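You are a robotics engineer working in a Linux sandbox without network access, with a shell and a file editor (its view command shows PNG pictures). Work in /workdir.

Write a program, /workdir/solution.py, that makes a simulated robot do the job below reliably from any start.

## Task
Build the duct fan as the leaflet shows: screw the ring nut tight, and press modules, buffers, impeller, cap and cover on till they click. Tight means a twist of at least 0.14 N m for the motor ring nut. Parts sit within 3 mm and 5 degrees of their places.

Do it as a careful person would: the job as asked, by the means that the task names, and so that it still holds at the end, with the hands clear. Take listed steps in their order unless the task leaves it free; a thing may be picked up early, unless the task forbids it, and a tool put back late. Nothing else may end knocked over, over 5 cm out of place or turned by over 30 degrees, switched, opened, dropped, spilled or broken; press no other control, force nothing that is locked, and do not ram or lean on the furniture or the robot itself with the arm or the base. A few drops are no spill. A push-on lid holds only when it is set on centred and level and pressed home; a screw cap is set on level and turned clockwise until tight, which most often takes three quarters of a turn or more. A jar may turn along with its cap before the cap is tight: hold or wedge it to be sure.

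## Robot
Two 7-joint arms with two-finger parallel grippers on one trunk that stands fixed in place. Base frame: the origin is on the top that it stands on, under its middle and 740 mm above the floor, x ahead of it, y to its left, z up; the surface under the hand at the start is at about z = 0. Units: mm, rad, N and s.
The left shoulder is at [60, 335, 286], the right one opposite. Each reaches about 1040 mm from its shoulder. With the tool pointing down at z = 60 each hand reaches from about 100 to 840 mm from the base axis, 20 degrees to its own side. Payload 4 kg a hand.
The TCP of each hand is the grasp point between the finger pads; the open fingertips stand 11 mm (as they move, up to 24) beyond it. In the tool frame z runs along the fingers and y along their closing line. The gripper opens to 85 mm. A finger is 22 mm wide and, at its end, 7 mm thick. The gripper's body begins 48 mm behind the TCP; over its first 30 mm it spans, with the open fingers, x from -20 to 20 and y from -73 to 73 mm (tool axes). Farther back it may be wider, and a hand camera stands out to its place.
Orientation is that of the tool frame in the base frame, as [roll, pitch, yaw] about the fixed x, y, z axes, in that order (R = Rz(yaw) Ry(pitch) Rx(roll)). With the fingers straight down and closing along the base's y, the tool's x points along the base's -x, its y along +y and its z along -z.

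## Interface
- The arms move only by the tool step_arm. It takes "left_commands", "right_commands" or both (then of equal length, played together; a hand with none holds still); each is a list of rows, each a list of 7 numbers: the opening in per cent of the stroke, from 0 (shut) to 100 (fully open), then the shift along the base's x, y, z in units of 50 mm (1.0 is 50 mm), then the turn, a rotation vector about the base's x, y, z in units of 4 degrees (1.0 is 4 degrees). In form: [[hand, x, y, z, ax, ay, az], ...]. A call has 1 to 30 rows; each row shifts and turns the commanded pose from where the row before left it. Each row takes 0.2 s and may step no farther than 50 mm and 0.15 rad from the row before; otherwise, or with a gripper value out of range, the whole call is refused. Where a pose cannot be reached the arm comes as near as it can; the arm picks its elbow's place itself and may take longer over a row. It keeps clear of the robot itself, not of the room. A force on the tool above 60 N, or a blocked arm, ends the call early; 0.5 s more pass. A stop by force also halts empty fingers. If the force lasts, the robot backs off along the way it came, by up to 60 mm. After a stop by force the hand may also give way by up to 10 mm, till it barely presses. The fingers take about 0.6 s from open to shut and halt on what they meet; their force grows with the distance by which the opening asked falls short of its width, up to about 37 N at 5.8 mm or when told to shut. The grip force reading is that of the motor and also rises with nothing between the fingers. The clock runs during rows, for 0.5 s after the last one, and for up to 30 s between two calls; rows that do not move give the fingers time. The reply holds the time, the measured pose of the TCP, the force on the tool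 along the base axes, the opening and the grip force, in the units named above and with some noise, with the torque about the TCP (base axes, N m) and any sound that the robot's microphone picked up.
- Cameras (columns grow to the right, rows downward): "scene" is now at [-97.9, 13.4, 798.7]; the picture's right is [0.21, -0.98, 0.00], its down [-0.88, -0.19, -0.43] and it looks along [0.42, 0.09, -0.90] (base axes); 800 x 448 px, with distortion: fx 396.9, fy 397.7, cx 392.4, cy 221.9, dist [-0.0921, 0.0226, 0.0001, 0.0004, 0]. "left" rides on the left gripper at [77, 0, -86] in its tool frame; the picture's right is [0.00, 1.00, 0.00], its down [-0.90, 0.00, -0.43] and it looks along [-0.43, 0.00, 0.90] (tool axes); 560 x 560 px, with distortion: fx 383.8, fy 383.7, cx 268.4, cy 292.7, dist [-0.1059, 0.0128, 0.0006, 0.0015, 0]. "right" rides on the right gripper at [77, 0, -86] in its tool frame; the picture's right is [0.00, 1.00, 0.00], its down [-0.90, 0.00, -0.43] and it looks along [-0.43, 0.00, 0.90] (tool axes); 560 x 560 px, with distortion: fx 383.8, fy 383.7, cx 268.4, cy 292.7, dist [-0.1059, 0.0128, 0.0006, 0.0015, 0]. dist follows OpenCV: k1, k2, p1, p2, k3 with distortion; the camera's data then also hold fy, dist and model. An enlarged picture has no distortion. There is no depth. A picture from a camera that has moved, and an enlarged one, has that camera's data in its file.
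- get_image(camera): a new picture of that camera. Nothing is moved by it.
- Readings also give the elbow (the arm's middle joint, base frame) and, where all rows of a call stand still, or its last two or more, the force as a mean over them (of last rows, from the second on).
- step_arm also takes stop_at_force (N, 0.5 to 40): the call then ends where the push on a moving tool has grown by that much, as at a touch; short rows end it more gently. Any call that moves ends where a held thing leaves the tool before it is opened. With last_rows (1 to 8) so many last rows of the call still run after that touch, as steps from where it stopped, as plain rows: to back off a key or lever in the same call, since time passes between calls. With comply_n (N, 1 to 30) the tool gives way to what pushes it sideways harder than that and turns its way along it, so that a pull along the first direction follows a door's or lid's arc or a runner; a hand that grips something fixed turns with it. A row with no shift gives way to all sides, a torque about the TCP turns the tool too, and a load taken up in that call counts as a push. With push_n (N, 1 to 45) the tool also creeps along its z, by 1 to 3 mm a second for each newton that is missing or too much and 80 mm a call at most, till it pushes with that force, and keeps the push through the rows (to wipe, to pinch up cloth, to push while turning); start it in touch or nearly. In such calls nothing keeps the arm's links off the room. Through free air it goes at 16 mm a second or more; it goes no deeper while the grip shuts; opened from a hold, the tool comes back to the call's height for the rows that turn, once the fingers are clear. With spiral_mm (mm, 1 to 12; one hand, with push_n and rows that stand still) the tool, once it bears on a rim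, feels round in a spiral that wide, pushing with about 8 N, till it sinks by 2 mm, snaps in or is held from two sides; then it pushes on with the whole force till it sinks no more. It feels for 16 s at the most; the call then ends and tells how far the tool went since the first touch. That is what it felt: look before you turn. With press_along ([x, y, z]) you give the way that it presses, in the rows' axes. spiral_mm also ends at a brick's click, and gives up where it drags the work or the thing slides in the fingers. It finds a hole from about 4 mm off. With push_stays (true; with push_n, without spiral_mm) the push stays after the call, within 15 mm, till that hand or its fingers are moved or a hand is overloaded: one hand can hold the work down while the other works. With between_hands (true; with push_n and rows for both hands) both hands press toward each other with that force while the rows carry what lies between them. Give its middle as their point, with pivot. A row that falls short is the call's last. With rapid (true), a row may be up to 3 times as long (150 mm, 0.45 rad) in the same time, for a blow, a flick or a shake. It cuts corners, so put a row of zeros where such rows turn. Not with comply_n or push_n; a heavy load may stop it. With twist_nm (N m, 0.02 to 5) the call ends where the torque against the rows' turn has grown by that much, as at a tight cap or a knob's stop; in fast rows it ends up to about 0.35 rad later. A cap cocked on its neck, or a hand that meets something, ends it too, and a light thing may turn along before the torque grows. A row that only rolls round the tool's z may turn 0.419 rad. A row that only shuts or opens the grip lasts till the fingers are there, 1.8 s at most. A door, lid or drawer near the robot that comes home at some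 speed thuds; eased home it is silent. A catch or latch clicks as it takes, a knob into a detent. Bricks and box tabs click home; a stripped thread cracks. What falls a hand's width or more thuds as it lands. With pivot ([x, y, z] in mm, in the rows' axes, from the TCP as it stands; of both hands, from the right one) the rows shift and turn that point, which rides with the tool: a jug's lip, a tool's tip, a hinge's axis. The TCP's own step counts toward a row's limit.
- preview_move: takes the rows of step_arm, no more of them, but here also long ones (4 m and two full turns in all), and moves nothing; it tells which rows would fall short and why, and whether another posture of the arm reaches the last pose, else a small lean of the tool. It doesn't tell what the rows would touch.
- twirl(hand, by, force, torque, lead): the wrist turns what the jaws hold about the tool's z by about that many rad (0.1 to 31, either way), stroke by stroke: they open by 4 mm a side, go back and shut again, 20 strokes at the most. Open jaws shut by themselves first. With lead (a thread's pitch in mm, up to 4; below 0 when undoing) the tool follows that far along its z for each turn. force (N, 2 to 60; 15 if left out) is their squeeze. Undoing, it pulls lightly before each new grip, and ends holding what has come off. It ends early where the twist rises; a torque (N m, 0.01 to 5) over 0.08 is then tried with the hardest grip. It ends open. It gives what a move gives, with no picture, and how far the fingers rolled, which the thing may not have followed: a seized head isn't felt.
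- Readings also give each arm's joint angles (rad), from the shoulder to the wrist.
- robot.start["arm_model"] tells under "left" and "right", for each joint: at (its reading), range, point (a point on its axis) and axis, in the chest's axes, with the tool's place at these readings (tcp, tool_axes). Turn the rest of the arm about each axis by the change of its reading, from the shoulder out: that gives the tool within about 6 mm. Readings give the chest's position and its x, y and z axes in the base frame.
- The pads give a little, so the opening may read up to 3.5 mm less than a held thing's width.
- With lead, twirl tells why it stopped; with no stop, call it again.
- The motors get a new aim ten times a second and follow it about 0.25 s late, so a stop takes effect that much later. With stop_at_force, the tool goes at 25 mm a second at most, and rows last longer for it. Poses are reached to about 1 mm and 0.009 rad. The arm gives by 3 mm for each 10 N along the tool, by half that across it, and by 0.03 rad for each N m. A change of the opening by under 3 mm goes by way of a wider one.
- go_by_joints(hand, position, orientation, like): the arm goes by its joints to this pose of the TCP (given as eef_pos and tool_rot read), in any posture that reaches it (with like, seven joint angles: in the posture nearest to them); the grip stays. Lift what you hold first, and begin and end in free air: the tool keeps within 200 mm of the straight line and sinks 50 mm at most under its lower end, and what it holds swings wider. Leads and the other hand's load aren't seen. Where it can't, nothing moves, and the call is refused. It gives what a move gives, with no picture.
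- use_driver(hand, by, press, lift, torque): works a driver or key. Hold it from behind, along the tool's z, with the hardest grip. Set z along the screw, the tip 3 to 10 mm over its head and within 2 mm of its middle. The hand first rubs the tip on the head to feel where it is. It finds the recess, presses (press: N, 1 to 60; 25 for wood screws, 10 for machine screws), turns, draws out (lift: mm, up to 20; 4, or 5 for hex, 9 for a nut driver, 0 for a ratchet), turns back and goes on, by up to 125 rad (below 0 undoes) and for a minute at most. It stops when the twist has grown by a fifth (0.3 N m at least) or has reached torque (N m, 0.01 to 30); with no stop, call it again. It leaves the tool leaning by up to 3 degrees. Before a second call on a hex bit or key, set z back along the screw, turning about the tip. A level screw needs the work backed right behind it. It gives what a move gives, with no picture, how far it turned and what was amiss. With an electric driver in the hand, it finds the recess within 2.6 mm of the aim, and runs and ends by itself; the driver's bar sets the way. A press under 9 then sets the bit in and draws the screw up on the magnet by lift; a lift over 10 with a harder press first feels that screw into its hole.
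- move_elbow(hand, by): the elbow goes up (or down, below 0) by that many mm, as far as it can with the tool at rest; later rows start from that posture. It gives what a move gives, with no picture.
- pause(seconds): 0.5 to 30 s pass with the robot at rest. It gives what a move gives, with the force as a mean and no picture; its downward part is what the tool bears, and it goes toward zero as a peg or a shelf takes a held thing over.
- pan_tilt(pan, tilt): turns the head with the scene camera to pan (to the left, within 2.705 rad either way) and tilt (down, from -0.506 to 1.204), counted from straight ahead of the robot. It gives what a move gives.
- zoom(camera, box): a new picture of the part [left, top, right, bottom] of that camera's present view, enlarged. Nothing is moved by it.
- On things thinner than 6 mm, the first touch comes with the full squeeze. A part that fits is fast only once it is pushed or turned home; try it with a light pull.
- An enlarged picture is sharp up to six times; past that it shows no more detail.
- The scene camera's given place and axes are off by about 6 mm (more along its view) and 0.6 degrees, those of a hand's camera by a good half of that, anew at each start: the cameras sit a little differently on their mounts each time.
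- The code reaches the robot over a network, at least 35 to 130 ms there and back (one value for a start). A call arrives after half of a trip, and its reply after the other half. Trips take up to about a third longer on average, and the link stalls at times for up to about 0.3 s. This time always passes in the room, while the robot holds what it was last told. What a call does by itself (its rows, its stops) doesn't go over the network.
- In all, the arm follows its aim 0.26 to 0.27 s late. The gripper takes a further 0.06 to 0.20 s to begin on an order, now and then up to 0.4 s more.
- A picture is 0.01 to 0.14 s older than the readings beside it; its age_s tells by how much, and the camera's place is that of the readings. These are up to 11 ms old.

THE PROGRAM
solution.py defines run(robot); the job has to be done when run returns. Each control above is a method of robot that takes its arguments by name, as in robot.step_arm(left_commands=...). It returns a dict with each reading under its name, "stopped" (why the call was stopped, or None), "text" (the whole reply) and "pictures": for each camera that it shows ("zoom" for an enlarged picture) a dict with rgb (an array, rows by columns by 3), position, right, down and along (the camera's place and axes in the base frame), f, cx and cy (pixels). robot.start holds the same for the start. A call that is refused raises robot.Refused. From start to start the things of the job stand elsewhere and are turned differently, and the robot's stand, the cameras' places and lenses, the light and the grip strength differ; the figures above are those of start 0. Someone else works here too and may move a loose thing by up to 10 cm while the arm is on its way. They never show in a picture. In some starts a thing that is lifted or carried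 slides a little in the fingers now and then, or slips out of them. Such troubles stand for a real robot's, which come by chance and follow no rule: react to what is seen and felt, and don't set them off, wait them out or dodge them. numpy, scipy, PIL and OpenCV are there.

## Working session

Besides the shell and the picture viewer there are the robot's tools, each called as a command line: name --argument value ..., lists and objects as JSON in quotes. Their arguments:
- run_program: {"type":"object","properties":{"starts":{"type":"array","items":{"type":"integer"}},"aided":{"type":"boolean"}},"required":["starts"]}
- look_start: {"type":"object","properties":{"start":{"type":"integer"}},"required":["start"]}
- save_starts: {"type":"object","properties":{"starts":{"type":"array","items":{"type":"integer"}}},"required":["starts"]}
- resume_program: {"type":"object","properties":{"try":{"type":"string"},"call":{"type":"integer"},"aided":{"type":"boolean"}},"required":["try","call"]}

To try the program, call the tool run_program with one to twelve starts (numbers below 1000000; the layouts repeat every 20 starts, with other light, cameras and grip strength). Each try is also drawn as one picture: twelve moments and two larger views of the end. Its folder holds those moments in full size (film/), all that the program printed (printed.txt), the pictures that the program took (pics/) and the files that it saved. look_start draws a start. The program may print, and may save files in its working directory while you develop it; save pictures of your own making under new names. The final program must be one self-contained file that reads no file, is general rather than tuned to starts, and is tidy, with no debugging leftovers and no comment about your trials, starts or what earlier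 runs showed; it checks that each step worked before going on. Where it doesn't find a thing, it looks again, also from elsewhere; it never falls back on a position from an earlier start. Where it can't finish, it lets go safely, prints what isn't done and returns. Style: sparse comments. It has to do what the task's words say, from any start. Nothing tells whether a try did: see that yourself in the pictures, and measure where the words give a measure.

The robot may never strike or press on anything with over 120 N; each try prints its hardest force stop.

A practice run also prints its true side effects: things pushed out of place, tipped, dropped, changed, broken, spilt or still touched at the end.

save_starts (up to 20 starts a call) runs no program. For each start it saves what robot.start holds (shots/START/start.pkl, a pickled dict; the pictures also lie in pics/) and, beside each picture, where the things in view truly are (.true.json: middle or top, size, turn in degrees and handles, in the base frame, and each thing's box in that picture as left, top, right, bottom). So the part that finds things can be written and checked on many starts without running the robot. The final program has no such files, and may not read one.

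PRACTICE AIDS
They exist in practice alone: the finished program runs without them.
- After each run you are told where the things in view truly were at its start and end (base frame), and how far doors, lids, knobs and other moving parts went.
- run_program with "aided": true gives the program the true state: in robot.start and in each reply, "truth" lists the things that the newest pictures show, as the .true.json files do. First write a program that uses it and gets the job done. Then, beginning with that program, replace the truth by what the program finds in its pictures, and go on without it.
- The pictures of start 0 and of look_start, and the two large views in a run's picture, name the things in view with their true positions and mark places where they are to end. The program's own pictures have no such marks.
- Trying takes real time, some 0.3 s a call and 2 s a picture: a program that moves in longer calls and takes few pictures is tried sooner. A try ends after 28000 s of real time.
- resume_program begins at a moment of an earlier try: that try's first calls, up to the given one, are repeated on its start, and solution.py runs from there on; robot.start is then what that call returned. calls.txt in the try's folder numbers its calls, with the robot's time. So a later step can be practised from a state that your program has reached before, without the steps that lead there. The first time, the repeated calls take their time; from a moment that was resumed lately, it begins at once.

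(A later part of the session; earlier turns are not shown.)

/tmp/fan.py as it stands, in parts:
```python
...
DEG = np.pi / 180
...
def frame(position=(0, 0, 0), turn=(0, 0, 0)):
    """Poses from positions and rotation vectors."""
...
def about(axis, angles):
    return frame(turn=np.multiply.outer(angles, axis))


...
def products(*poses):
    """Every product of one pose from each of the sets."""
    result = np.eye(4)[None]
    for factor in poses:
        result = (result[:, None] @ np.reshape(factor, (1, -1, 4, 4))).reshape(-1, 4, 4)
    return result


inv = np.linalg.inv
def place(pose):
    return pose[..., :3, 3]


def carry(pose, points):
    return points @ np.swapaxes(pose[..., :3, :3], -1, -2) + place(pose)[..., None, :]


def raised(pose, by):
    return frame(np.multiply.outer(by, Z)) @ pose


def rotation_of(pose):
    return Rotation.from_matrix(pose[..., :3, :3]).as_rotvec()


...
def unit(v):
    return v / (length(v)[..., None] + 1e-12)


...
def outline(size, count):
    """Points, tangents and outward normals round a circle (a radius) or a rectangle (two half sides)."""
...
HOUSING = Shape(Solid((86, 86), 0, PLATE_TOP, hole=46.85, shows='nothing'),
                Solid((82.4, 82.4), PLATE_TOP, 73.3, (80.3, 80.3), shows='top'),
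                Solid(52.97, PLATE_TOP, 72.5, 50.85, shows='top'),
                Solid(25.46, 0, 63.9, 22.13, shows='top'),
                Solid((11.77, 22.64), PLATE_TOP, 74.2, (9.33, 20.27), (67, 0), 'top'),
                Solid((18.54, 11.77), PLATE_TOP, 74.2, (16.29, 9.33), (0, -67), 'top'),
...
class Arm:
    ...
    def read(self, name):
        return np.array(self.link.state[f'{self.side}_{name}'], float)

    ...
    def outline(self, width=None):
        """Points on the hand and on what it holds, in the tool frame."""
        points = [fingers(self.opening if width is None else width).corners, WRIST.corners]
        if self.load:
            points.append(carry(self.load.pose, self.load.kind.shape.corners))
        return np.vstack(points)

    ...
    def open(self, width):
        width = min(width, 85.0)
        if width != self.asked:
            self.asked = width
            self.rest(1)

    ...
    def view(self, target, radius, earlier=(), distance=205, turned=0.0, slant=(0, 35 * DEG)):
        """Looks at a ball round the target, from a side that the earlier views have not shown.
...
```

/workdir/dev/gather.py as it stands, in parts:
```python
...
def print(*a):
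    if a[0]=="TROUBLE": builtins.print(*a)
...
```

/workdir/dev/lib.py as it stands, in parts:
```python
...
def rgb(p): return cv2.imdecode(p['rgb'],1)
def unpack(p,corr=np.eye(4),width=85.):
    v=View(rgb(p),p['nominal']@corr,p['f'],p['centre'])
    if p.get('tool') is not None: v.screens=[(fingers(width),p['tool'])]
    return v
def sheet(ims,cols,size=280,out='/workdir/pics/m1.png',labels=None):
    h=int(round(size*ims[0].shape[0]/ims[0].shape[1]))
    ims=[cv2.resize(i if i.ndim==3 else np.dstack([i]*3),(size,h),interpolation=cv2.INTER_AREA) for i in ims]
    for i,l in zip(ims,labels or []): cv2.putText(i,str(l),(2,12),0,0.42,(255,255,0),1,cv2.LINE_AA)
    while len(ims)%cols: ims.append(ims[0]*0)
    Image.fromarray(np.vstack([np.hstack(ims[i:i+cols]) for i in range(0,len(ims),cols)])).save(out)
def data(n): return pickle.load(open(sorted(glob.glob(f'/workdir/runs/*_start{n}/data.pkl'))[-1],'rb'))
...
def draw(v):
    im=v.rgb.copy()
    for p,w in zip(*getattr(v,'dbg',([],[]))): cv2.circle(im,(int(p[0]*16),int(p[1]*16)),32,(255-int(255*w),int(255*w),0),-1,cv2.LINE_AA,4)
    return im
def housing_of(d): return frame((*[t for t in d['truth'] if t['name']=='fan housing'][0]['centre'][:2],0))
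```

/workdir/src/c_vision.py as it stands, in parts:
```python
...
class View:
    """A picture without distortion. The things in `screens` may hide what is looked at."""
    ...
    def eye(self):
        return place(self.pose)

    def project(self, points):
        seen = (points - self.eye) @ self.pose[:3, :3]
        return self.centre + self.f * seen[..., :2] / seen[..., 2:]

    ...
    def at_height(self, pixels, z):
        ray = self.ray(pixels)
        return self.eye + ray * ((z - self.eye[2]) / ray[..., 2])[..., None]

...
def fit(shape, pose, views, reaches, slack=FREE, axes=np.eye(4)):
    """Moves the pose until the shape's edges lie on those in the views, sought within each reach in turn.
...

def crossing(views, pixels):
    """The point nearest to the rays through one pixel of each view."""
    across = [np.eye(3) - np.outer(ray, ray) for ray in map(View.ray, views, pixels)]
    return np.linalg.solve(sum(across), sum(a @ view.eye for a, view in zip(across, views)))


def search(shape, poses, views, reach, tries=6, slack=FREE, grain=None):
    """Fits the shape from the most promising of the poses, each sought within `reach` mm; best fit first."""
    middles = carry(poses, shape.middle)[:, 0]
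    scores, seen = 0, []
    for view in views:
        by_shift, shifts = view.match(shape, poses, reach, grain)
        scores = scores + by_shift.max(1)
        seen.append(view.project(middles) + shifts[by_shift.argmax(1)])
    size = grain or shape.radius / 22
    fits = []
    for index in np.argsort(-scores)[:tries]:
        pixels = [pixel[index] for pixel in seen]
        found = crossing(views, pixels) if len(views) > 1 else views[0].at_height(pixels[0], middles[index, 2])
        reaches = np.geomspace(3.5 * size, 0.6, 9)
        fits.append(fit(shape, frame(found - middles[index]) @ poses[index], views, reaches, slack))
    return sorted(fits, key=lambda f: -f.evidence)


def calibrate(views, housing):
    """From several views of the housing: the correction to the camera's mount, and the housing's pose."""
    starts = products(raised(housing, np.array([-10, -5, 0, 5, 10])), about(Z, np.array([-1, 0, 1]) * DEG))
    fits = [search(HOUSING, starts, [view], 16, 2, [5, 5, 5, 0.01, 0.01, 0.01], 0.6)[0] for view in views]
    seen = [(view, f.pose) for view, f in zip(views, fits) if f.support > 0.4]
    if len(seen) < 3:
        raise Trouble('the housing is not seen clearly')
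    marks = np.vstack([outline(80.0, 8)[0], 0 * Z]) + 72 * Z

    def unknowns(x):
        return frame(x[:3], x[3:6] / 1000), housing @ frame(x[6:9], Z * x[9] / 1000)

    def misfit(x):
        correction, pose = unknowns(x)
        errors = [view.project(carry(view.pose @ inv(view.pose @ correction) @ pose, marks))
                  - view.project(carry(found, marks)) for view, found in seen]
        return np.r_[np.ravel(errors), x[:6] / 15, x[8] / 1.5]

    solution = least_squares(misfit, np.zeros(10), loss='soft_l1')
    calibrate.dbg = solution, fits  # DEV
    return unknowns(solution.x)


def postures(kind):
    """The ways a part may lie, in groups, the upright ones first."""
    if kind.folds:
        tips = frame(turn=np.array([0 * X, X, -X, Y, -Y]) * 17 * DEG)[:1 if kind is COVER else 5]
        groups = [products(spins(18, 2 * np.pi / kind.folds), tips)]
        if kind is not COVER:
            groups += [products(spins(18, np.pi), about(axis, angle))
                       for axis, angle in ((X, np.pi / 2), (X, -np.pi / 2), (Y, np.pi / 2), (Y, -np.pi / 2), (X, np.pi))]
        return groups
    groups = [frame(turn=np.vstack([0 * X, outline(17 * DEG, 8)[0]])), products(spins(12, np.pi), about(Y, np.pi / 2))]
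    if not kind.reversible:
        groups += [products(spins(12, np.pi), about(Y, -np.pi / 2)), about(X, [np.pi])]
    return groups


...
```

```bash
cd /workdir && cat dev/lib.py dev/tcal.py dev/tpart.py dev/gather.py dev/fake.py; ls runs | tail -30
```

```text
import sys,glob,pickle,time,json,os
import numpy as np, cv2
from PIL import Image
np.set_printoptions(precision=2,suppress=True,linewidth=170)
src=''.join(open(f).read() for f in sorted(glob.glob('/workdir/src/[a-z]_*.py')))
open('/tmp/fan.py','w').write(src) if not os.path.exists('/tmp/fan.py') or open('/tmp/fan.py').read()!=src else 0
sys.path.insert(0,'/tmp')
import fan
from fan import *
def rgb(p): return cv2.imdecode(p['rgb'],1)
def unpack(p,corr=np.eye(4),width=85.):
    v=View(rgb(p),p['nominal']@corr,p['f'],p['centre'])
    if p.get('tool') is not None: v.screens=[(fingers(width),p['tool'])]
    return v
def sheet(ims,cols,size=280,out='/workdir/pics/m1.png',labels=None):
    h=int(round(size*ims[0].shape[0]/ims[0].shape[1]))
    ims=[cv2.resize(i if i.ndim==3 else np.dstack([i]*3),(size,h),interpolation=cv2.INTER_AREA) for i in ims]
    for i,l in zip(ims,labels or []): cv2.putText(i,str(l),(2,12),0,0.42,(255,255,0),1,cv2.LINE_AA)
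    while len(ims)%cols: ims.append(ims[0]*0)
    Image.fromarray(np.vstack([np.hstack(ims[i:i+cols]) for i in range(0,len(ims),cols)])).save(out)
def data(n): return pickle.load(open(sorted(glob.glob(f'/workdir/runs/*_start{n}/data.pkl'))[-1],'rb'))
KINDS={k.name:k for k in ORDER}

def draw(v):
    im=v.rgb.copy()
    for p,w in zip(*getattr(v,'dbg',([],[]))): cv2.circle(im,(int(p[0]*16),int(p[1]*16)),32,(255-int(255*w),int(255*w),0),-1,cv2.LINE_AA,4)
    return im
def housing_of(d): return frame((*[t for t in d['truth'] if t['name']=='fan housing'][0]['centre'][:2],0))
import sys; sys.path.insert(0,'/workdir/dev')
from lib import *
out={}; ims=[]
for n in map(int,sys.argv[1:]):
    d=data(n)
    for h in d['cal']:
        vs=[unpack(p) for p in d['cal'][h]]; t=time.time()
        C,H=calibrate(vs,housing_of(d)@frame((3,-2,0))); s,f=calibrate.dbg; out[n,h]=C,H
        print(n,h,s.x[:6],place(H),s.x[9].round(1),'sup',np.array([k.support for k in f]),'rms px',np.sqrt(np.mean(s.fun[:-7]**2)).round(2),round(time.time()-t,1))
        ims+=[draw(v) for v in vs]
pickle.dump(out,open('/workdir/dev/cals.pkl','wb')); sheet(ims[:8],4,480)
import sys; sys.path.insert(0,'/workdir/dev')
from lib import *
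C=pickle.load(open('/workdir/dev/cals.pkl','rb')); ims=[]; rng=np.random.default_rng(0); res=[]
for n in map(int,sys.argv[1:]):
    d=data(n)
    for name,pose,h,ps in d['parts']:
        k=KINDS[name]; vs=[unpack(p,C[n,h][0]) for p in ps]; t=time.time()
        tr=min(d['truth'],key=lambda t:length(np.array(t['centre'][:2])-pose[:2,3]))
        f=recognise(k,place(pose)+[*rng.uniform(-5,5,2),0],vs); ev=[int(a.evidence) for a in recognise.dbg]; t=time.time()-t
        fit(k.shape,f.pose,vs,[0.6]); ims+=[draw(v) for v in vs]; res.append((n,name,h,ps,f.pose))
        print(n,name[:8].ljust(8),np.round(carry(f.pose,k.shape.middle)[0]-tr['centre'],1),'tilt %.1f/%d'%(lean(f.pose)/DEG,tr['tilt']),'sup %.2f'%f.support,ev,'%.1fs'%t)
sheet(ims[:54],9,210); pickle.dump(res,open('/workdir/dev/fits.pkl','wb'))

import pickle, time
import builtins
def print(*a):
    if a[0]=="TROUBLE": builtins.print(*a)
NAMES={'fan motor':MOTOR,'air guide ring':RING,'motor ring nut':NUT,'timer module':TIMER,'humidity module':HUMIDITY,'terminal block':TERMINAL,'rubber buffer':BUFFER,'fan impeller':IMPELLER,'shaft cap':CAP,'fan grille cover':COVER}
def pack(v): return dict(rgb=cv2.imencode('.png',v.rgb)[1],f=v.f,centre=v.centre,nominal=v.pose,tool=v.screens[0][1] if v.screens else None)
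def run(robot):
    link=Link(robot); w=World(link); T=robot.start['truth']; out={'truth':T,'start':{k:v for k,v in robot.start.items()}}
    h=[t for t in T if t['name']=='fan housing'][0]; w.bench=w.housing=frame((*h['centre'][:2],0))
    for t in T:
        if t['name'] in NAMES:
            k=NAMES[t['name']]; w.loose.append(Part(k,frame((*t['centre'][:2],t['foot_top_z'][0]),Z*t['yaw']*DEG)))
    link.call('pan_tilt',pan=0,tilt=1.15)
    for a in w.arms: a.park()
    pic=link.call('get_image',camera='scene')['pictures']['scene']; out['scene']=pic; out['joints']=[a.read('joint angles') for a in w.arms]
    cam=Camera(link,'scene'); out['survey']=[]; hx,hy=h['centre'][:2]
    for x0,x1 in((0,290),(290,hx+330)):
        for y0 in(-660,-220,220):
            out['survey'].append(pack(cam.zoom(camera_pose(pic),np.array([(x,hy+y,0) for x in(x0-20,x1+20) for y in(y0-10,y0+450)]))))
    out['cal']={}; out['parts']=[]
    for a in w.arms:
        vs=[]
        for d,sl in((420,(0,0.3)),(330,(0.3,0.6)),(400,(0.4,0.7)),(330,(0,0.6))):
            vs.append(a.view(place(w.housing)+70*Z,110,vs,d,1.2,sl)); print(a.side,'cal',a.read('joint angles'),link.state['time_s'])
        out['cal'][a.side]=[pack(v) for v in vs]
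        d=lambda p,a:(lambda r:r if r>200 else 2000)(length(place(p.pose)[:2]-a.chain.shoulder[:2]))
        todo=[p for p in w.loose if d(p,a)<d(p,w.other(a))]
        while todo:
            p=min(todo,key=lambda p:length(place(p.pose)-place(a.pose))); todo.remove(p); vs=[]; s=p.kind.shape; t0=time.process_time()
            try:
                for i in range(2): vs.append(a.view(carry(p.pose,s.middle)[0],s.radius+14 if p.kind is not COVER else 125,vs))
            except Trouble as e: print('TROUBLE',e)
            out['parts'].append((p.kind.name,p.pose,a.side,[pack(v) for v in vs])); print(a.side,p.kind.name,place(p.pose),link.state['time_s'],round(time.process_time()-t0,2))
        a.park()
    pickle.dump(out,open('data.pkl','wb'))
"""kinematic stand-in for dry runs"""
import pickle, json, glob, numpy as np
from scipy.spatial.transform import Rotation
class Fake:
    class Refused(Exception): pass
    def __init__(s,n):
        s.start=pickle.load(open(f'/workdir/shots/{n}/start.pkl','rb')); t=json.load(open(glob.glob(f'/workdir/shots/{n}/pics/*scene.true.json')[0]))
        s.start['truth']=t if isinstance(t,list) else t['things']; s.st=dict(s.start); s.n=0
    def pan_tilt(s,pan,tilt): s.st['head pan, tilt']=[pan,tilt]; return s.st
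    def get_image(s,camera): return s.st
    def zoom(s,camera,box): return dict(s.st,pictures={'zoom':s.start['pictures'][camera]})
    def go_by_joints(s,hand,position,orientation,like):
        s.st['time_s']+=round(1+1.5*abs(np.subtract(like,s.st[hand+'_joint angles'])).max(),1); s.n+=1
        s.st.update({hand+'_eef_pos':position,hand+'_tool_rot':orientation,hand+'_joint angles':np.round(like,2)}); return s.st
002_start1
003_start1
004_start16
005_start16
006_start16
007_start16
008_start16
009_start16
010_start16
011_start16
012_start16
013_start16
014_start16
015_start16
016_start21
016_start23
016_start28
016_start35
017_start20
017_start22
017_start24
017_start25
017_start26
017_start27
017_start29
017_start31
017_start34
017_start36
017_start38
017_start39
```

View /workdir/start0/pics/000_scene.png

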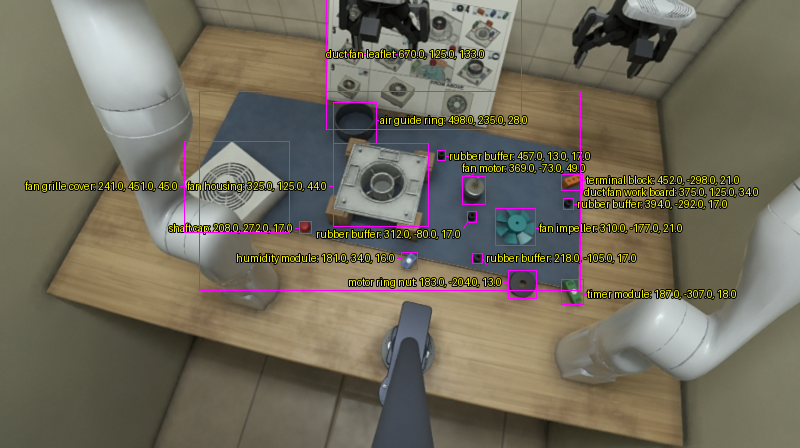

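```bash
cd /workdir && export OMP_NUM_THREADS=1 && python3 - <<'E'
import sys; sys.path.insert(0,'dev')
from lib import *
d=data(21)
for t in d['truth']: print({k:t[k] for k in t if k not in('box',)})
print(d['start'].keys())
print(d['start']['text'][:1500])
E
```

```text
{'name': 'fan motor', 'centre': [521.0, 110.0, 49.0], 'size': [44.0, 44.0, 79.0], 'yaw': -58.0, 'tilt': 0, 'foot_top_z': [9.0, 88.0]}
{'name': 'air guide ring', 'centre': [491.0, -9.0, 28.0], 'size': [101.0, 101.0, 38.0], 'yaw': -91.0, 'tilt': 0, 'foot_top_z': [9.0, 47.0]}
{'name': 'motor ring nut', 'centre': [260.0, -140.0, 16.0], 'size': [55.0, 55.0, 13.0], 'yaw': -90.0, 'tilt': 0, 'foot_top_z': [9.0, 22.0]}
{'name': 'timer module', 'centre': [174.0, -234.0, 9.0], 'size': [18.0, 48.0, 23.0], 'yaw': -3.0, 'tilt': 90, 'foot_top_z': [0.0, 18.0]}
{'name': 'humidity module', 'centre': [427.0, -303.0, 21.0], 'size': [18.0, 32.0, 23.0], 'yaw': 135.0, 'tilt': 0, 'foot_top_z': [9.0, 32.0]}
{'name': 'terminal block', 'centre': [388.0, -396.0, 21.0], 'size': [40.0, 18.0, 23.0], 'yaw': -179.0, 'tilt': 0, 'foot_top_z': [9.0, 32.0]}
{'name': 'rubber buffer', 'centre': [267.0, -200.0, 17.0], 'size': [18.0, 18.0, 16.0], 'yaw': -168.0, 'tilt': 0, 'foot_top_z': [9.0, 25.0]}
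{'name': 'rubber buffer', 'centre': [98.0, 11.0, 8.0], 'size': [18.0, 18.0, 16.0], 'yaw': 47.0, 'tilt': 0, 'foot_top_z': [0.0, 16.0]}
{'name': 'rubber buffer', 'centre': [177.0, -300.0, 8.0], 'size': [18.0, 18.0, 16.0], 'yaw': 68.0, 'tilt': 90, 'foot_top_z': [-3.0, 20.0]}
{'name': 'rubber buffer', 'centre': [566.0, -375.0, 8.0], 'size': [18.0, 18.0, 16.0], 'yaw': 66.0, 'tilt': 0, 'foot_top_z': [0.0, 16.0]}
{'name': 'fan impeller', 'centre': [483.0, -209.0, 21.0], 'size': [88.0, 88.0, 24.0], 'yaw': -63.0, 'tilt': 0, 'foot_top_z': [9.0, 33.0]}
{'name': 'shaft cap', 'centre': [412.0, -124.0, 17.0], 'size': [24.0, 24.0, 16.0], 'yaw': 174.0, 'tilt': 0, 'foot_top_z': [9.0, 25.0]}
{'name': 'fan grille cover', 'centre': [412.0, 367.0, 45.0], 'size': [172.0, 172.0, 72.0], 'yaw': 170.0, 'tilt': 0, 'foot_top_z': [9.0, 81.0]}
{'name': 'fan housing', 'centre': [325.0, 25.0, 44.0], 'size': [172.0, 172.0, 70.0], 'yaw': -90.0, 'tilt': 0, 'foot_top_z': [9.0, 79.0]}
{'name': 'duct fan work board', 'centre': [375.0, 25.0, 34.0], 'size': [900.0, 360.0, 68.0], 'yaw': -90.0, 'tilt': 0, 'foot_top_z': [0.0, 68.0]}
{'name': 'duct fan leaflet', 'centre': [680.0, 52.0, 133.0], 'size': [420.0, 193.0, 265.0], 'yaw': -91.0, 'tilt': 0, 'foot_top_z': [0.0, 265.0]}
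dict_keys(['stopped', 'text', 'time_s', 'left_eef_pos', 'left_tool_rot', 'left_force', 'left_ft_torque', 'left_opening', 'left_grip_force', 'left_joint angles', 'left_elbow', 'right_eef_pos', 'right_tool_rot', 'right_force', 'right_ft_torque', 'right_opening', 'right_grip_force', 'right_joint angles', 'right_elbow', 'chest position', 'chest axes', 'head pan, tilt', 'truth', 'pictures', 'arm_model'])
time_s: 0.0
left_eef_pos: [432.9, 154.9, 329.4]
left_tool_rot: [-3.141, 0.0, 3.141]
left_force: [-0.6, -0.2, 0.0]
left_ft_torque: [-0.05, -0.01, 0.0]
left_opening: 85.2
left_grip_force: 0.1
left_joint angles: [-0.161, 0.354, -0.85, 1.48, 0.267, 1.428, 2.443]
left_elbow: [199.0, 360.7, 684.0]
right_eef_pos: [473.2, -336.4, 297.1]
right_tool_rot: [-3.142, 0.002, 3.142]
right_force: [0.0, -0.1, -0.2]
right_ft_torque: [-0.01, -0.01, -0.01]
right_opening: 85.3
right_grip_force: 0.0
right_joint angles: [-0.806, 0.559, -1.285, 1.553, 0.539, 1.433, 2.63]
right_elbow: [202.4, -493.7, 646.0]
chest position: [0.1, 0.1, 285.7]
chest axes: [[1.0, 0.0, 0.0], [0.0, 1.0, 0.0], [0.0, 0.0, 1.0]]
head pan, tilt: [0.276, 1.108]
```

```bash
cd /workdir && export OMP_NUM_THREADS=1 && python3 - <<'E'
import re
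s=open('src/c_vision.py').read()
a=s.index('def calibrate'); b=s.index('def postures')
new='''LEVEL = np.array([5, 5, 5, 0.01, 0.01, 0.01])


def sight_housing(view, housing):
    """The housing as it appears in one view, sought widely."""
    starts = products(raised(housing, np.arange(-20, 21, 5.0)), about(Z, np.array([-1.2, 0, 1.2]) * DEG))
    return search(HOUSING, starts, [view], 26, 3, LEVEL * 2, 0.8)[0]


def calibrate(sightings, housing):
    """From (view, apparent pose) pairs of the housing: the correction to the camera's mount, and the true pose."""
    marks = np.vstack([outline(80.0, 8)[0], 0 * Z]) + 72 * Z

    def unknowns(x):
        return frame(x[:3], x[3:6] / 1000), housing @ frame(x[6:9], Z * x[9] / 1000)

    def misfit(x):
        correction, pose = unknowns(x)
        errors = [view.project(carry(view.pose @ inv(view.pose @ correction) @ pose, marks))
                  - view.project(carry(apparent, marks)) for view, apparent in sightings]
        return np.r_[np.ravel(errors), x[:6] / 15, x[8] / 1.5]

    solution = least_squares(misfit, np.zeros(10), loss='soft_l1')
    return *unknowns(solution.x), np.sqrt(np.mean(solution.fun ** 2))


'''
open('src/c_vision.py','w').write(s[:a]+new+s[b:])
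E
cat > dev/tcal.py <<'E'
import sys; sys.path.insert(0,'/workdir/dev')
from lib import *
out={}; ims=[]
rng=np.random.default_rng(1)
for n in map(int,sys.argv[1:]):
    d=data(n)
    for h in d['cal']:
        vs=[unpack(p) for p in d['cal'][h]]; t=time.time()
        H0=housing_of(d)@frame((*rng.normal(0,4,2),0))
        f=[sight_housing(v,H0) for v in vs]
        C,H,rms=calibrate([(v,k.pose) for v,k in zip(vs,f) if k.support>0.4],H0); out[n,h]=C,H
        print(n,h[0],place(C).round(1),(rotation_of(C)*1000).round(0),place(H).round(1),round(rotation_of(H)[2]*1000),'sup',np.array([k.support for k in f]),'rms',rms.round(2),round(time.time()-t,1))
        ims+=[draw(v) for v in vs]
pickle.dump(out,open('/workdir/dev/cals.pkl','wb')); sheet(ims[:8],4,480)
E
python3 dev/tcal.py 20 21 22 23 24 25 26 27 28 29 31 34 35 36 38 39
```

```text
20 l [-0.5  0.7 -2.6] [-1. -1. -2.] [324.9 125.5   0. ] 5 sup [0.57 0.62 0.64 0.59] rms 0.12 4.3
20 r [-1.4  0.2 -1.4] [9. 2. 5.] [325.  124.9  -0.4] 0 sup [0.57 0.66 0.66 0.65] rms 0.2 3.9
21 l [1.5 1.4 5.8] [ 1.  1. -3.] [324.7  24.9  -0.8] -1 sup [0.6  0.62 0.62 0.55] rms 0.21 3.2
21 r [ 4.  -4.5 -4.1] [-0.  2. -5.] [325.4  25.4   0. ] 2 sup [0.6  0.63 0.59 0.64] rms 0.16 3.4
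22 l [-1.5  3.6  4.1] [ 2. -2.  7.] [324.8  25.6  -0.7] -1 sup [0.59 0.65 0.65 0.56] rms 0.13 3.3
22 r [0.1 0.  1.7] [ 0.  3. -4.] [325.3  24.8  -0.6] 0 sup [0.58 0.66 0.65 0.61] rms 0.13 3.9
23 l [-0.3 -2.  -0.1] [ 4. -4.  9.] [325.  225.6  -1.1] -2 sup [0.59 0.6  0.62 0.63] rms 0.24 3.3
23 r [ 2.  -1.2 -7.8] [ 3. -0.  3.] [325.  225.2  -0.5] 2 sup [0.61 0.58 0.62 0.64] rms 0.24 3.3
24 l [ 3.2 -1.5  0.2] [ 3.  2. -4.] [325.1  74.9  -0.1] -4 sup [0.58 0.64 0.64 0.51] rms 0.22 3.3
24 r [-0.5  0.2 -1.7] [ 1. -6.  5.] [324.8  74.3   1. ] -8 sup [0.58 0.66 0.63 0.61] rms 0.18 3.2
25 l [-0.2 -0.8 -3.4] [4. 1. 1.] [275.3 -25.2  -1.6] 1 sup [0.58 0.63 0.61 0.6 ] rms 0.16 2.9
25 r [ 5.5 -1.2 -2. ] [-5. -3. -1.] [274.4 -24.7  -0.4] 2 sup [0.55 0.66 0.67 0.62] rms 0.14 3.2
26 l [-2.  -2.2 -3.1] [4. 1. 1.] [324.6  24.9  -0.7] 3 sup [0.55 0.26 0.57 0.55] rms 0.15 2.9
26 r [1.7 0.7 4.3] [-1. -0.  3.] [325.2  24.6  -0.4] -1 sup [0.56 0.59 0.62 0.61] rms 0.18 4.7
27 l [ 1.7 -0.5 -3.4] [6. 4. 4.] [324.6 124.9  -0.4] -3 sup [0.62 0.7  0.68 0.67] rms 0.12 3.7
27 r [-2.4  1.2  5.9] [ 0. -0.  2.] [325.3 125.3   0.4] 0 sup [0.57 0.66 0.67 0.29] rms 0.13 3.2
28 l [0.7 0.4 6.6] [3. 4. 1.] [325.  125.6   0. ] 3 sup [0.56 0.26 0.59 0.26] rms 0.09 2.6
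28 r [ 1.  -1.3  1.4] [-3. -1.  0.] [325.6 124.7  -0.5] -1 sup [0.56 0.55 0.55 0.55] rms 0.3 3.4
29 l [-1.9 -0.2 -2.8] [ 4. -6. -0.] [325.7  24.9  -0.7] -1 sup [0.57 0.59 0.57 0.55] rms 0.24 3.0
29 r [ 2.5 -0.6 -5.3] [ 5. -5. -8.] [325.2  24.8   0.7] 3 sup [0.57 0.66 0.67 0.6 ] rms 0.35 2.6
31 l [-3.3  0.1  6.3] [1. 2. 6.] [323.6  25.   -0.3] -3 sup [0.58 0.67 0.67 0.58] rms 0.2 2.7
31 r [ 1.3 -8.   2.9] [-0. -1.  2.] [324.4  25.1   0. ] -2 sup [0.55 0.62 0.63 0.55] rms 0.21 3.6
34 l [-1.1 -3.5 -2.5] [ 1. -3. -7.] [324.6 -24.8  -1.1] 1 sup [0.58 0.64 0.6  0.65] rms 0.19 3.6
34 r [-5.   4.7  0.1] [-7. -6. -1.] [325.5 -25.4  -0. ] -1 sup [0.54 0.56 0.34 0.27] rms 0.14 3.0
35 l [ 0.2 -1.6  8.6] [-1. -0.  5.] [ 275.4 -124.6   -1.3] -1 sup [0.53 0.62 0.6  0.64] rms 0.18 2.1
35 r [-2.2  1.7  4.4] [-6. -5. -0.] [ 275.2 -125.     0.1] -2 sup [0.56 0.6  0.52 0.24] rms 0.19 2.5
36 l [ 0.6  5.  -1.2] [-2. -6.  2.] [325.2  25.6  -1.3] 2 sup [0.6  0.67 0.65 0.59] rms 0.21 3.5
36 r [1.8 0.5 0.2] [-2. -2.  4.] [324.9  24.8  -0.1] -2 sup [0.58 0.66 0.63 0.6 ] rms 0.25 2.5
38 l [3.2 3.2 3.8] [-2.  5.  6.] [275.1 -25.   -0.6] -1 sup [0.53 0.56 0.54 0.56] rms 0.4 3.5
38 r [ 0.  -4.1  3.6] [-1.  3. -2.] [274.5 -25.2  -0.3] 3 sup [0.58 0.72 0.66 0.65] rms 0.22 5.1
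39 l [ 0.7 -0.9 -8.2] [-2. -4.  9.] [325.   25.4  -0.6] -5 sup [0.59 0.65 0.63 0.59] rms 0.28 2.7
39 r [-1.4 -0.  -0.5] [-3. -3. -3.] [324.4  26.    0.3] -4 sup [0.55 0.58 0.62 0.6 ] rms 0.21 3.0
```

```bash
cd /workdir && export OMP_NUM_THREADS=1 && cat > /tmp/t.py <<'E'
import sys; sys.path.insert(0,'/workdir/dev')
from lib import *
ims=[]
for n,h,i in [(26,'left',1),(27,'right',3),(28,'left',1),(28,'left',3),(34,'right',2),(34,'right',3),(35,'right',3)]:
    d=data(n); v=unpack(d['cal'][h][i]); H0=housing_of(d)
    for grain in (0.5,0.6,0.8):
        starts = products(raised(H0, np.arange(-20, 21, 5.0)), about(Z, np.array([-1.2, 0, 1.2]) * DEG))
        t=time.time(); fs=search(HOUSING, starts, [v], 26, 5, LEVEL * 2, grain)
        print(n,h,i,grain,[(round(f.support,2),tuple(np.round(place(f.pose)-place(H0)).astype(int).tolist())) for f in fs],round(time.time()-t,1))
    fit(HOUSING,fs[0].pose,[v],[0.6]); ims.append(draw(v))
sheet(ims,4,420)
E
python3 /tmp/t.py
```

```text
26 left 1 0.5 [(np.float64(0.58), (5, 1, -1)), (np.float64(0.58), (5, 1, -1)), (np.float64(0.58), (5, 1, -1)), (np.float64(0.12), (12, -1, -12)), (np.float64(0.11), (11, -1, -10))] 1.4
26 left 1 0.6 [(np.float64(0.58), (5, 1, -1)), (np.float64(0.58), (5, 1, -1)), (np.float64(0.58), (5, 1, -1)), (np.float64(0.2), (13, -1, -9)), (np.float64(0.17), (9, 0, -5))] 1.1
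26 left 1 0.8 [(np.float64(0.58), (5, 1, -1)), (np.float64(0.58), (5, 1, -1)), (np.float64(0.58), (5, 1, -1)), (np.float64(0.33), (5, 1, -1)), (np.float64(0.18), (16, -3, -13))] 0.7
27 right 3 0.5 [(np.float64(0.69), (2, 4, 6)), (np.float64(0.69), (2, 4, 6)), (np.float64(0.69), (2, 4, 6)), (np.float64(0.69), (2, 4, 6)), (np.float64(0.24), (-5, 8, 15))] 1.3
27 right 3 0.6 [(np.float64(0.69), (2, 4, 6)), (np.float64(0.69), (2, 4, 6)), (np.float64(0.69), (2, 4, 6)), (np.float64(0.69), (2, 4, 6)), (np.float64(0.23), (-3, 8, 13))] 1.0
27 right 3 0.8 [(np.float64(0.69), (2, 4, 6)), (np.float64(0.69), (2, 4, 6)), (np.float64(0.69), (2, 4, 6)), (np.float64(0.69), (2, 4, 6)), (np.float64(0.69), (2, 4, 6))] 0.8
28 left 1 0.5 [(np.float64(0.6), (1, -1, 7)), (np.float64(0.6), (1, -1, 7)), (np.float64(0.6), (1, -1, 7)), (np.float64(0.6), (1, -1, 7)), (np.float64(0.6), (1, -1, 7))] 1.3
28 left 1 0.6 [(np.float64(0.6), (1, -1, 7)), (np.float64(0.6), (1, -1, 7)), (np.float64(0.6), (1, -1, 7)), (np.float64(0.6), (1, -1, 7)), (np.float64(0.6), (1, -1, 7))] 1.0
28 left 1 0.8 [(np.float64(0.6), (1, -1, 7)), (np.float64(0.6), (1, -1, 7)), (np.float64(0.6), (1, -1, 7)), (np.float64(0.6), (1, -1, 7)), (np.float64(0.6), (1, -1, 7))] 0.8
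28 left 3 0.5 [(np.float64(0.61), (5, -1, 5)), (np.float64(0.61), (5, -1, 5)), (np.float64(0.16), (8, -7, 14)), (np.float64(0.12), (8, -6, 14)), (np.float64(0.11), (7, -8, 15))] 1.4
28 left 3 0.6 [(np.float64(0.61), (5, -1, 5)), (np.float64(0.61), (5, -1, 5)), (np.float64(0.24), (8, -9, 14)), (np.float64(0.2), (8, -9, 14)), (np.float64(0.15), (7, -8, 14))] 0.9
28 left 3 0.8 [(np.float64(0.61), (5, -1, 5)), (np.float64(0.61), (5, -1, 5)), (np.float64(0.25), (8, -7, 12)), (np.float64(0.23), (8, -7, 13)), (np.float64(0.23), (8, -7, 12))] 0.7
34 right 2 0.5 [(np.float64(0.59), (-3, 9, -4)), (np.float64(0.16), (-11, 9, 7)), (np.float64(0.16), (-8, 9, 2)), (np.float64(0.15), (-11, 9, 7)), (np.float64(0.15), (-8, 9, 2))] 1.2
34 right 2 0.6 [(np.float64(0.59), (-3, 9, -4)), (np.float64(0.29), (-9, 9, 3)), (np.float64(0.24), (-7, 10, 0)), (np.float64(0.17), (-12, 9, 8)), (np.float64(0.1), (-17, 9, 14))] 0.9
34 right 2 0.8 [(np.float64(0.59), (-3, 9, -4)), (np.float64(0.38), (-4, 9, -3)), (np.float64(0.37), (-4, 9, -3)), (np.float64(0.19), (-12, 8, 6)), (np.float64(0.11), (-17, 9, 14))] 0.7
34 right 3 0.5 [(np.float64(0.58), (5, 7, -5)), (np.float64(0.58), (5, 7, -5)), (np.float64(0.15), (10, 11, 3)), (np.float64(0.15), (10, 11, 3)), (np.float64(0.13), (9, 11, 3))] 1.3
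34 right 3 0.6 [(np.float64(0.58), (5, 7, -5)), (np.float64(0.58), (5, 7, -5)), (np.float64(0.16), (10, 10, 3)), (np.float64(0.16), (10, 11, 3)), (np.float64(0.14), (9, 11, 3))] 0.9
34 right 3 0.8 [(np.float64(0.58), (5, 7, -5)), (np.float64(0.57), (5, 7, -5)), (np.float64(0.26), (10, 10, 2)), (np.float64(0.24), (10, 10, 1)), (np.float64(0.13), (8, 9, 0))] 0.7
35 right 3 0.5 [(np.float64(0.64), (8, -1, 1)), (np.float64(0.19), (14, 5, 13)), (np.float64(0.15), (14, 3, 12)), (np.float64(0.13), (14, 5, 13)), (np.float64(0.11), (13, 3, 11))] 2.3
35 right 3 0.6 [(np.float64(0.63), (8, -1, 1)), (np.float64(0.18), (14, 5, 13)), (np.float64(0.13), (14, 4, 13)), (np.float64(0.13), (12, 3, 10)), (np.float64(0.11), (13, 3, 11))] 1.9
35 right 3 0.8 [(np.float64(0.63), (8, -1, 1)), (np.float64(0.42), (8, -1, 2)), (np.float64(0.29), (10, 0, 3)), (np.float64(0.18), (14, 5, 13)), (np.float64(0.12), (14, 5, 13))] 0.9
```

View /workdir/pics/m1.png

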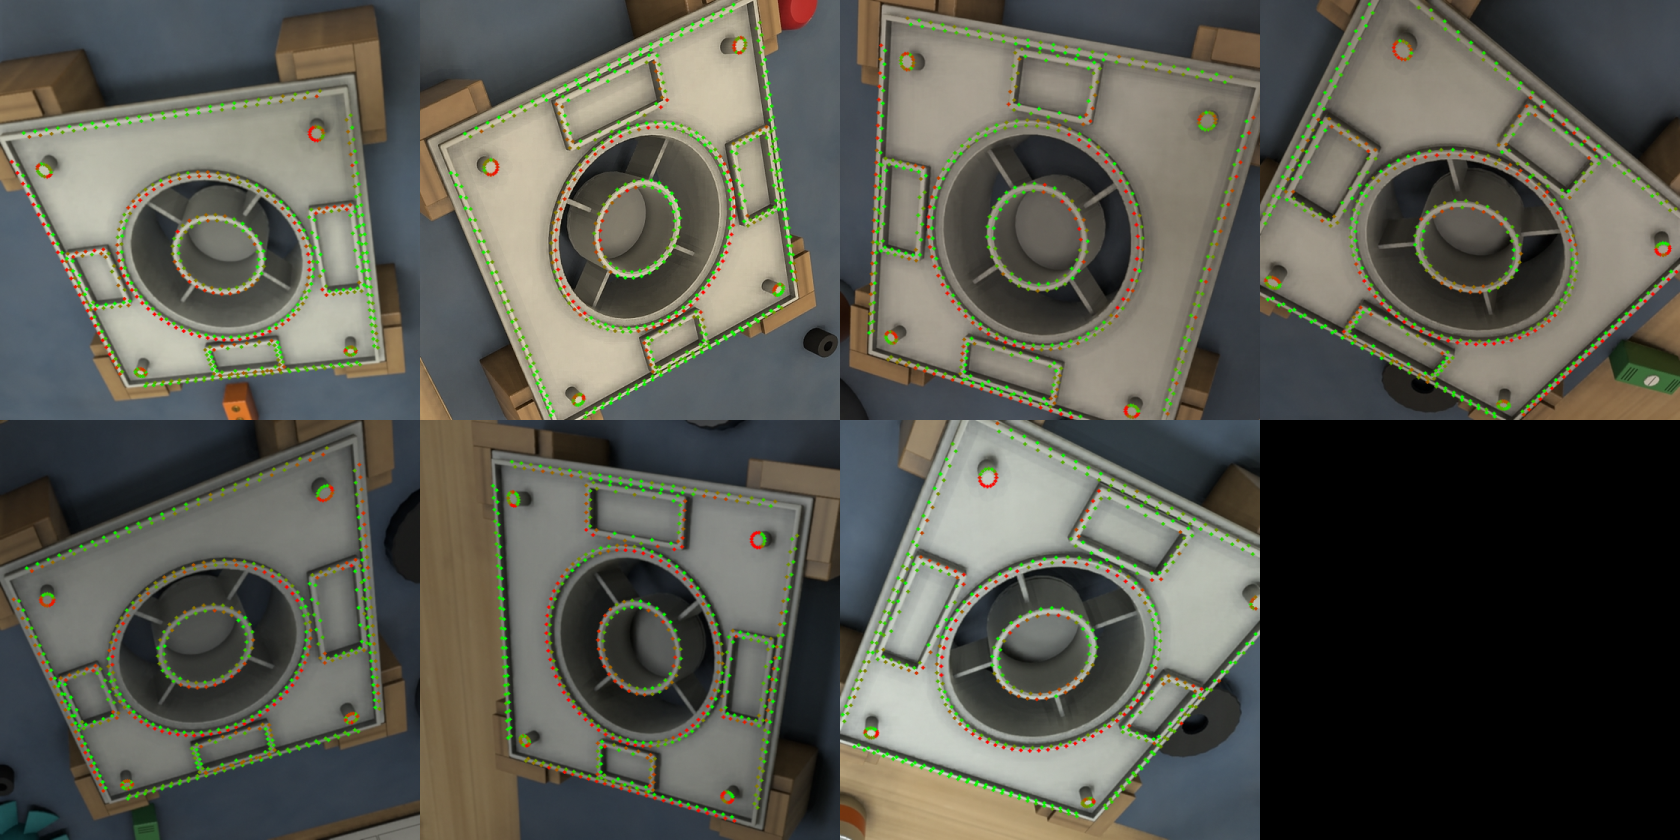

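```bash
cd /workdir && export OMP_NUM_THREADS=1 && cat > /tmp/t.py <<'E'
import sys; sys.path.insert(0,'/workdir/dev')
from lib import *
ims=[]
for n,h,i in [(26,'left',1),(35,'right',3)]:
    d=data(n); v=unpack(d['cal'][h][i]); H0=housing_of(d)
    f=sight_housing(v,H0); print(f.support, place(f.pose),rotation_of(f.pose),v.rgb.shape)
    print(fit(HOUSING,f.pose,[v],[0.6]).support); ims.append(draw(v))
sheet(ims,2,760)
E
python3 /tmp/t.py
```

```text
0.5783392950580059 [330.3   25.68  -0.58] [-0.   -0.01  0.  ] (560, 560, 3)
0.5769138862406684
0.6339680989004782 [ 282.58 -126.32    0.94] [-0.   -0.01  0.  ] (560, 560, 3)
0.6361839682772306
```

View /workdir/pics/m1.png

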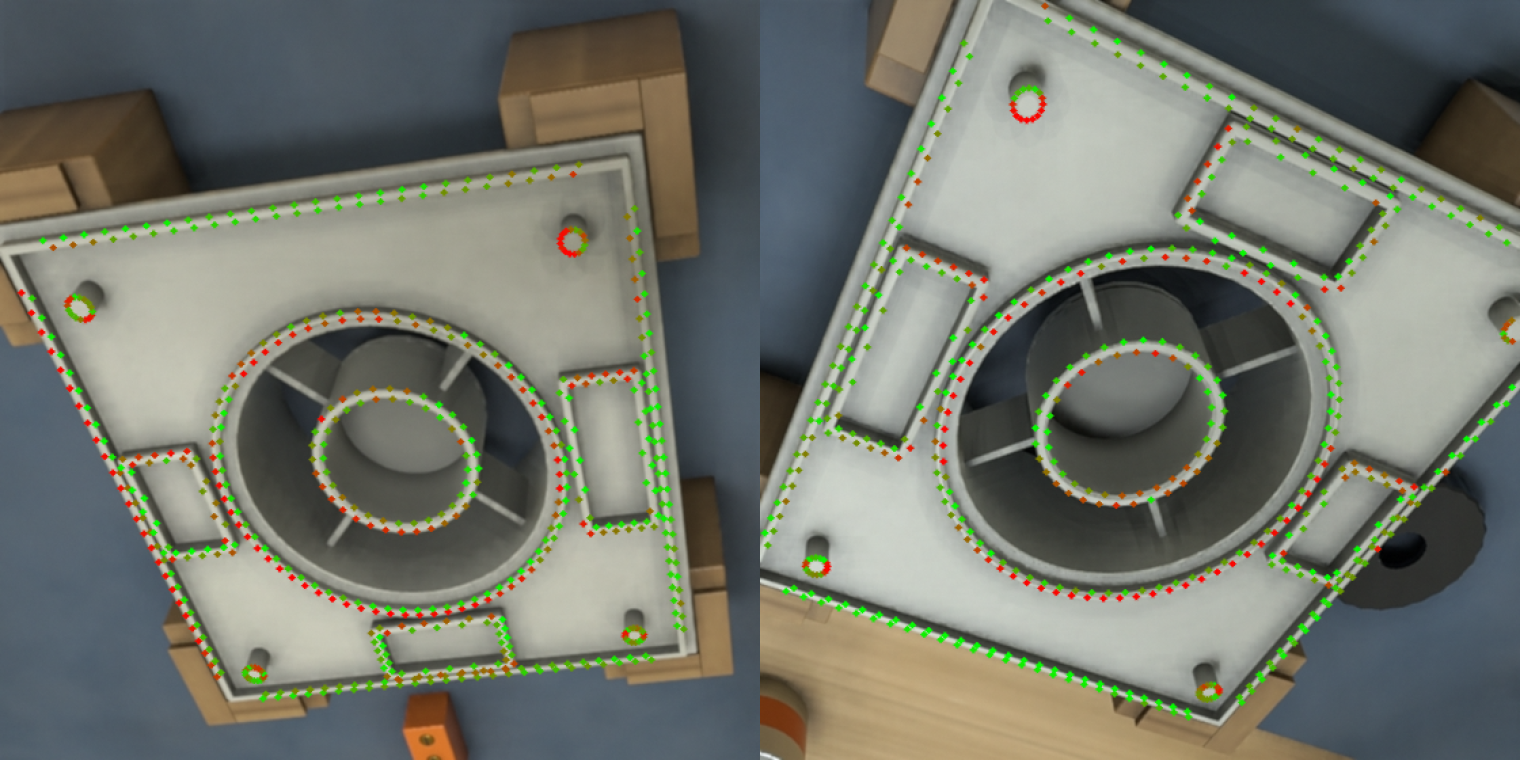

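```bash
cd /workdir && export OMP_NUM_THREADS=1 && python3 - <<'E'
s=open('src/c_vision.py').read()
s=s.replace('''    starts = products(raised(housing, np.arange(-20, 21, 5.0)), about(Z, np.array([-1.2, 0, 1.2]) * DEG))
    return search(HOUSING, starts, [view], 26, 3, LEVEL * 2, 0.8)[0]''','''    nearer = frame(np.outer(np.arange(-21, 22, 3.5), unit(view.eye - carry(housing, HOUSING.middle)[0])))
    starts = products(nearer, housing, about(Z, np.array([-0.8, 0, 0.8]) * DEG))
    return search(HOUSING, starts, [view], 26, 4, LEVEL * 2, 0.6)[0]''')
open('src/c_vision.py','w').write(s)
E
python3 dev/tcal.py 20 21 22 23 24 25 26 27 28 29 31 34 35 36 38 39 | cut -c1-150
```

```text
20 l [-0.5  0.7 -2.6] [-1. -1. -2.] [324.9 125.5   0.1] 5 sup [0.57 0.62 0.64 0.59] rms 0.12 6.1
20 r [-1.4  0.2 -1.3] [9. 2. 5.] [325.  124.9  -0.4] 0 sup [0.58 0.66 0.66 0.65] rms 0.19 4.2
21 l [1.5 1.4 5.7] [ 1.  1. -3.] [324.7  24.9  -0.8] -1 sup [0.6  0.62 0.62 0.55] rms 0.21 5.2
21 r [ 4.  -4.5 -4.1] [-1.  2. -5.] [325.4  25.4   0. ] 2 sup [0.6  0.63 0.59 0.64] rms 0.16 4.3
22 l [-1.5  3.6  4.1] [ 2. -2.  7.] [324.8  25.6  -0.7] -1 sup [0.59 0.65 0.65 0.56] rms 0.13 6.3
22 r [0.1 0.  1.7] [ 0.  3. -4.] [325.3  24.8  -0.6] 0 sup [0.58 0.66 0.65 0.61] rms 0.13 4.5
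23 l [-0.4 -2.  -0.1] [ 4. -4.  9.] [325.  225.6  -1.1] -2 sup [0.59 0.6  0.62 0.64] rms 0.24 5.7
23 r [ 2.  -1.3 -7.8] [ 2. -0.  3.] [325.  225.3  -0.6] 2 sup [0.61 0.59 0.62 0.64] rms 0.24 6.2
24 l [ 3.2 -1.5  0.2] [ 3.  2. -4.] [325.1  74.9  -0.1] -4 sup [0.58 0.64 0.64 0.52] rms 0.23 5.4
24 r [-0.5  0.2 -1.7] [ 0. -6.  5.] [324.8  74.3   1. ] -8 sup [0.58 0.66 0.63 0.61] rms 0.19 4.6
25 l [-0.2 -0.9 -3.4] [4. 1. 1.] [275.3 -25.2  -1.6] 1 sup [0.58 0.63 0.61 0.6 ] rms 0.16 5.7
25 r [ 5.5 -1.2 -2. ] [-5. -3. -1.] [274.4 -24.7  -0.4] 2 sup [0.55 0.66 0.67 0.62] rms 0.13 5.3
26 l [-1.9 -1.9 -3.1] [5. 0. 2.] [324.6  24.9  -0.8] 2 sup [0.55 0.58 0.12 0.55] rms 0.15 4.1
26 r [1.7 0.7 4.3] [-1. -0.  3.] [325.2  24.6  -0.4] -1 sup [0.56 0.59 0.62 0.61] rms 0.19 4.4
27 l [ 1.7 -0.5 -3.4] [6. 4. 4.] [324.6 124.9  -0.4] -3 sup [0.62 0.71 0.68 0.67] rms 0.12 4.5
27 r [-2.3  0.7  6.1] [-1. -0.  1.] [325.4 125.4   0.1] 0 sup [0.57 0.66 0.67 0.69] rms 0.13 6.8
28 l [ 2.3 -1.6  8.1] [ 1. -1.  8.] [325.3 125.4  -1.7] -4 sup [0.56 0.6  0.59 0.61] rms 0.23 6.8
28 r [ 1.  -1.3  1.4] [-2. -1.  0.] [325.6 124.7  -0.4] -1 sup [0.56 0.55 0.55 0.55] rms 0.3 6.6
29 l [-1.9 -0.2 -2.8] [ 4. -6. -0.] [325.7  24.9  -0.7] -2 sup [0.57 0.59 0.57 0.55] rms 0.24 6.7
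29 r [ 2.5 -0.7 -5.3] [ 5. -5. -8.] [325.2  24.8   0.7] 3 sup [0.57 0.66 0.67 0.6 ] rms 0.35 6.7
31 l [-3.3  0.1  6.3] [0. 2. 6.] [323.6  25.   -0.3] -3 sup [0.58 0.67 0.67 0.58] rms 0.19 7.0
31 r [ 1.3 -8.   2.9] [-0. -1.  2.] [324.4  25.1   0. ] -2 sup [0.55 0.62 0.63 0.55] rms 0.2 6.5
34 l [-1.1 -3.5 -2.5] [ 1. -3. -7.] [324.6 -24.8  -1.1] 1 sup [0.58 0.64 0.6  0.65] rms 0.19 6.5
34 r [-5.9  4.2  0.4] [-8. -4.  4.] [325.1 -25.5   0.3] -5 sup [0.54 0.56 0.44 0.37] rms 0.24 8.1
35 l [ 0.2 -1.6  8.6] [-1. -0.  5.] [ 275.4 -124.6   -1.3] -1 sup [0.53 0.62 0.6  0.64] rms 0.18 7.6
35 r [-2.4  1.9  4.3] [-5. -4. -1.] [ 275.1 -125.     0.1] -1 sup [0.56 0.6  0.6  0.64] rms 0.15 7.6
36 l [ 0.6  5.  -1.1] [-2. -6.  2.] [325.2  25.6  -1.3] 2 sup [0.6  0.67 0.65 0.59] rms 0.22 9.0
36 r [1.8 0.5 0.2] [-2. -2.  4.] [324.9  24.8  -0.1] -2 sup [0.58 0.66 0.63 0.6 ] rms 0.25 8.6
38 l [3.2 3.3 3.8] [-2.  5.  6.] [275.1 -25.   -0.5] -2 sup [0.53 0.52 0.54 0.56] rms 0.4 9.5
38 r [ 0.  -4.1  3.6] [-1.  3. -2.] [274.5 -25.2  -0.3] 3 sup [0.58 0.72 0.66 0.65] rms 0.22 8.2
39 l [ 0.7 -0.9 -8.2] [-2. -4.  9.] [325.   25.4  -0.6] -5 sup [0.6  0.65 0.63 0.59] rms 0.28 8.8
39 r [-1.4 -0.  -0.5] [-3. -3. -3.] [324.4  26.    0.3] -3 sup [0.55 0.58 0.62 0.6 ] rms 0.21 6.4
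```

```bash
cd /workdir && export OMP_NUM_THREADS=1 && python3 - <<'E'
s=open('src/c_vision.py').read()
s=s.replace('''        found = crossing(views, pixels) if len(views) > 1 else views[0].at_height(pixels[0], middles[index, 2])
''','''        found = crossing(views, pixels, middles[index])
''')
s=s.replace('''def crossing(views, pixels):
    """The point nearest to the rays through one pixel of each view."""
    across = [np.eye(3) - np.outer(ray, ray) for ray in map(View.ray, views, pixels)]
    return np.linalg.solve(sum(across), sum(a @ view.eye for a, view in zip(across, views)))
''','''def crossing(views, pixels, guess):
    """The point nearest to the rays through one pixel of each view; the guess gives what they leave open."""
    across = [np.eye(3) - np.outer(ray, ray) for ray in map(View.ray, views, pixels)]
    pull = sum(a @ (view.eye - guess) for a, view in zip(across, views))
    return guess + np.linalg.solve(sum(across) + 1e-3 * np.eye(3), pull)
''')
s=s.replace('''    return search(HOUSING, starts, [view], 26, 4, LEVEL * 2, 0.6)[0]''','''    found = search(HOUSING, starts, [view], 26, 3, LEVEL * 2, 0.7)[0]
    return fit(HOUSING, found.pose, [view], [1.2, 1, 0.8, 0.6, 0.6], LEVEL)''')
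open('src/c_vision.py','w').write(s)
E
python3 dev/tcal.py 20 21 22 23 24 25 26 27 28 29 31 34 35 36 38 39 | awk '{print}' | sed 's/.*sup/sup/' | paste - - 
```

```text
sup [0.57 0.62 0.64 0.59] rms 0.12 5.7	sup [0.58 0.66 0.66 0.65] rms 0.19 6.8
sup [0.6  0.62 0.62 0.55] rms 0.21 6.6	sup [0.6  0.63 0.59 0.64] rms 0.16 6.9
sup [0.59 0.65 0.65 0.56] rms 0.14 6.1	sup [0.58 0.66 0.64 0.61] rms 0.14 5.4
sup [0.59 0.6  0.62 0.64] rms 0.24 7.4	sup [0.61 0.59 0.62 0.64] rms 0.24 6.3
sup [0.58 0.64 0.63 0.51] rms 0.22 4.6	sup [0.58 0.66 0.63 0.61] rms 0.19 5.4
sup [0.58 0.63 0.61 0.6 ] rms 0.16 5.2	sup [0.55 0.66 0.67 0.62] rms 0.14 5.3
sup [0.55 0.58 0.56 0.55] rms 0.17 4.5	sup [0.56 0.59 0.62 0.61] rms 0.19 4.4
sup [0.62 0.7  0.68 0.67] rms 0.12 2.9	sup [0.57 0.66 0.67 0.69] rms 0.13 3.1
sup [0.56 0.6  0.59 0.61] rms 0.23 2.6	sup [0.56 0.55 0.55 0.55] rms 0.3 2.6
sup [0.57 0.59 0.57 0.55] rms 0.24 2.7	sup [0.57 0.66 0.67 0.6 ] rms 0.35 2.5
sup [0.58 0.67 0.67 0.58] rms 0.19 2.7	sup [0.55 0.62 0.63 0.55] rms 0.21 2.6
sup [0.58 0.64 0.6  0.64] rms 0.19 2.6	sup [0.54 0.56 0.59 0.58] rms 0.29 2.6
sup [0.53 0.63 0.6  0.64] rms 0.18 2.8	sup [0.56 0.6  0.6  0.63] rms 0.15 3.0
sup [0.6  0.67 0.65 0.59] rms 0.21 3.2	sup [0.58 0.66 0.63 0.6 ] rms 0.25 3.1
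sup [0.53 0.57 0.53 0.56] rms 0.4 3.6	sup [0.58 0.71 0.66 0.65] rms 0.22 3.2
sup [0.6  0.65 0.63 0.59] rms 0.28 3.2	sup [0.55 0.58 0.62 0.59] rms 0.22 3.0
```

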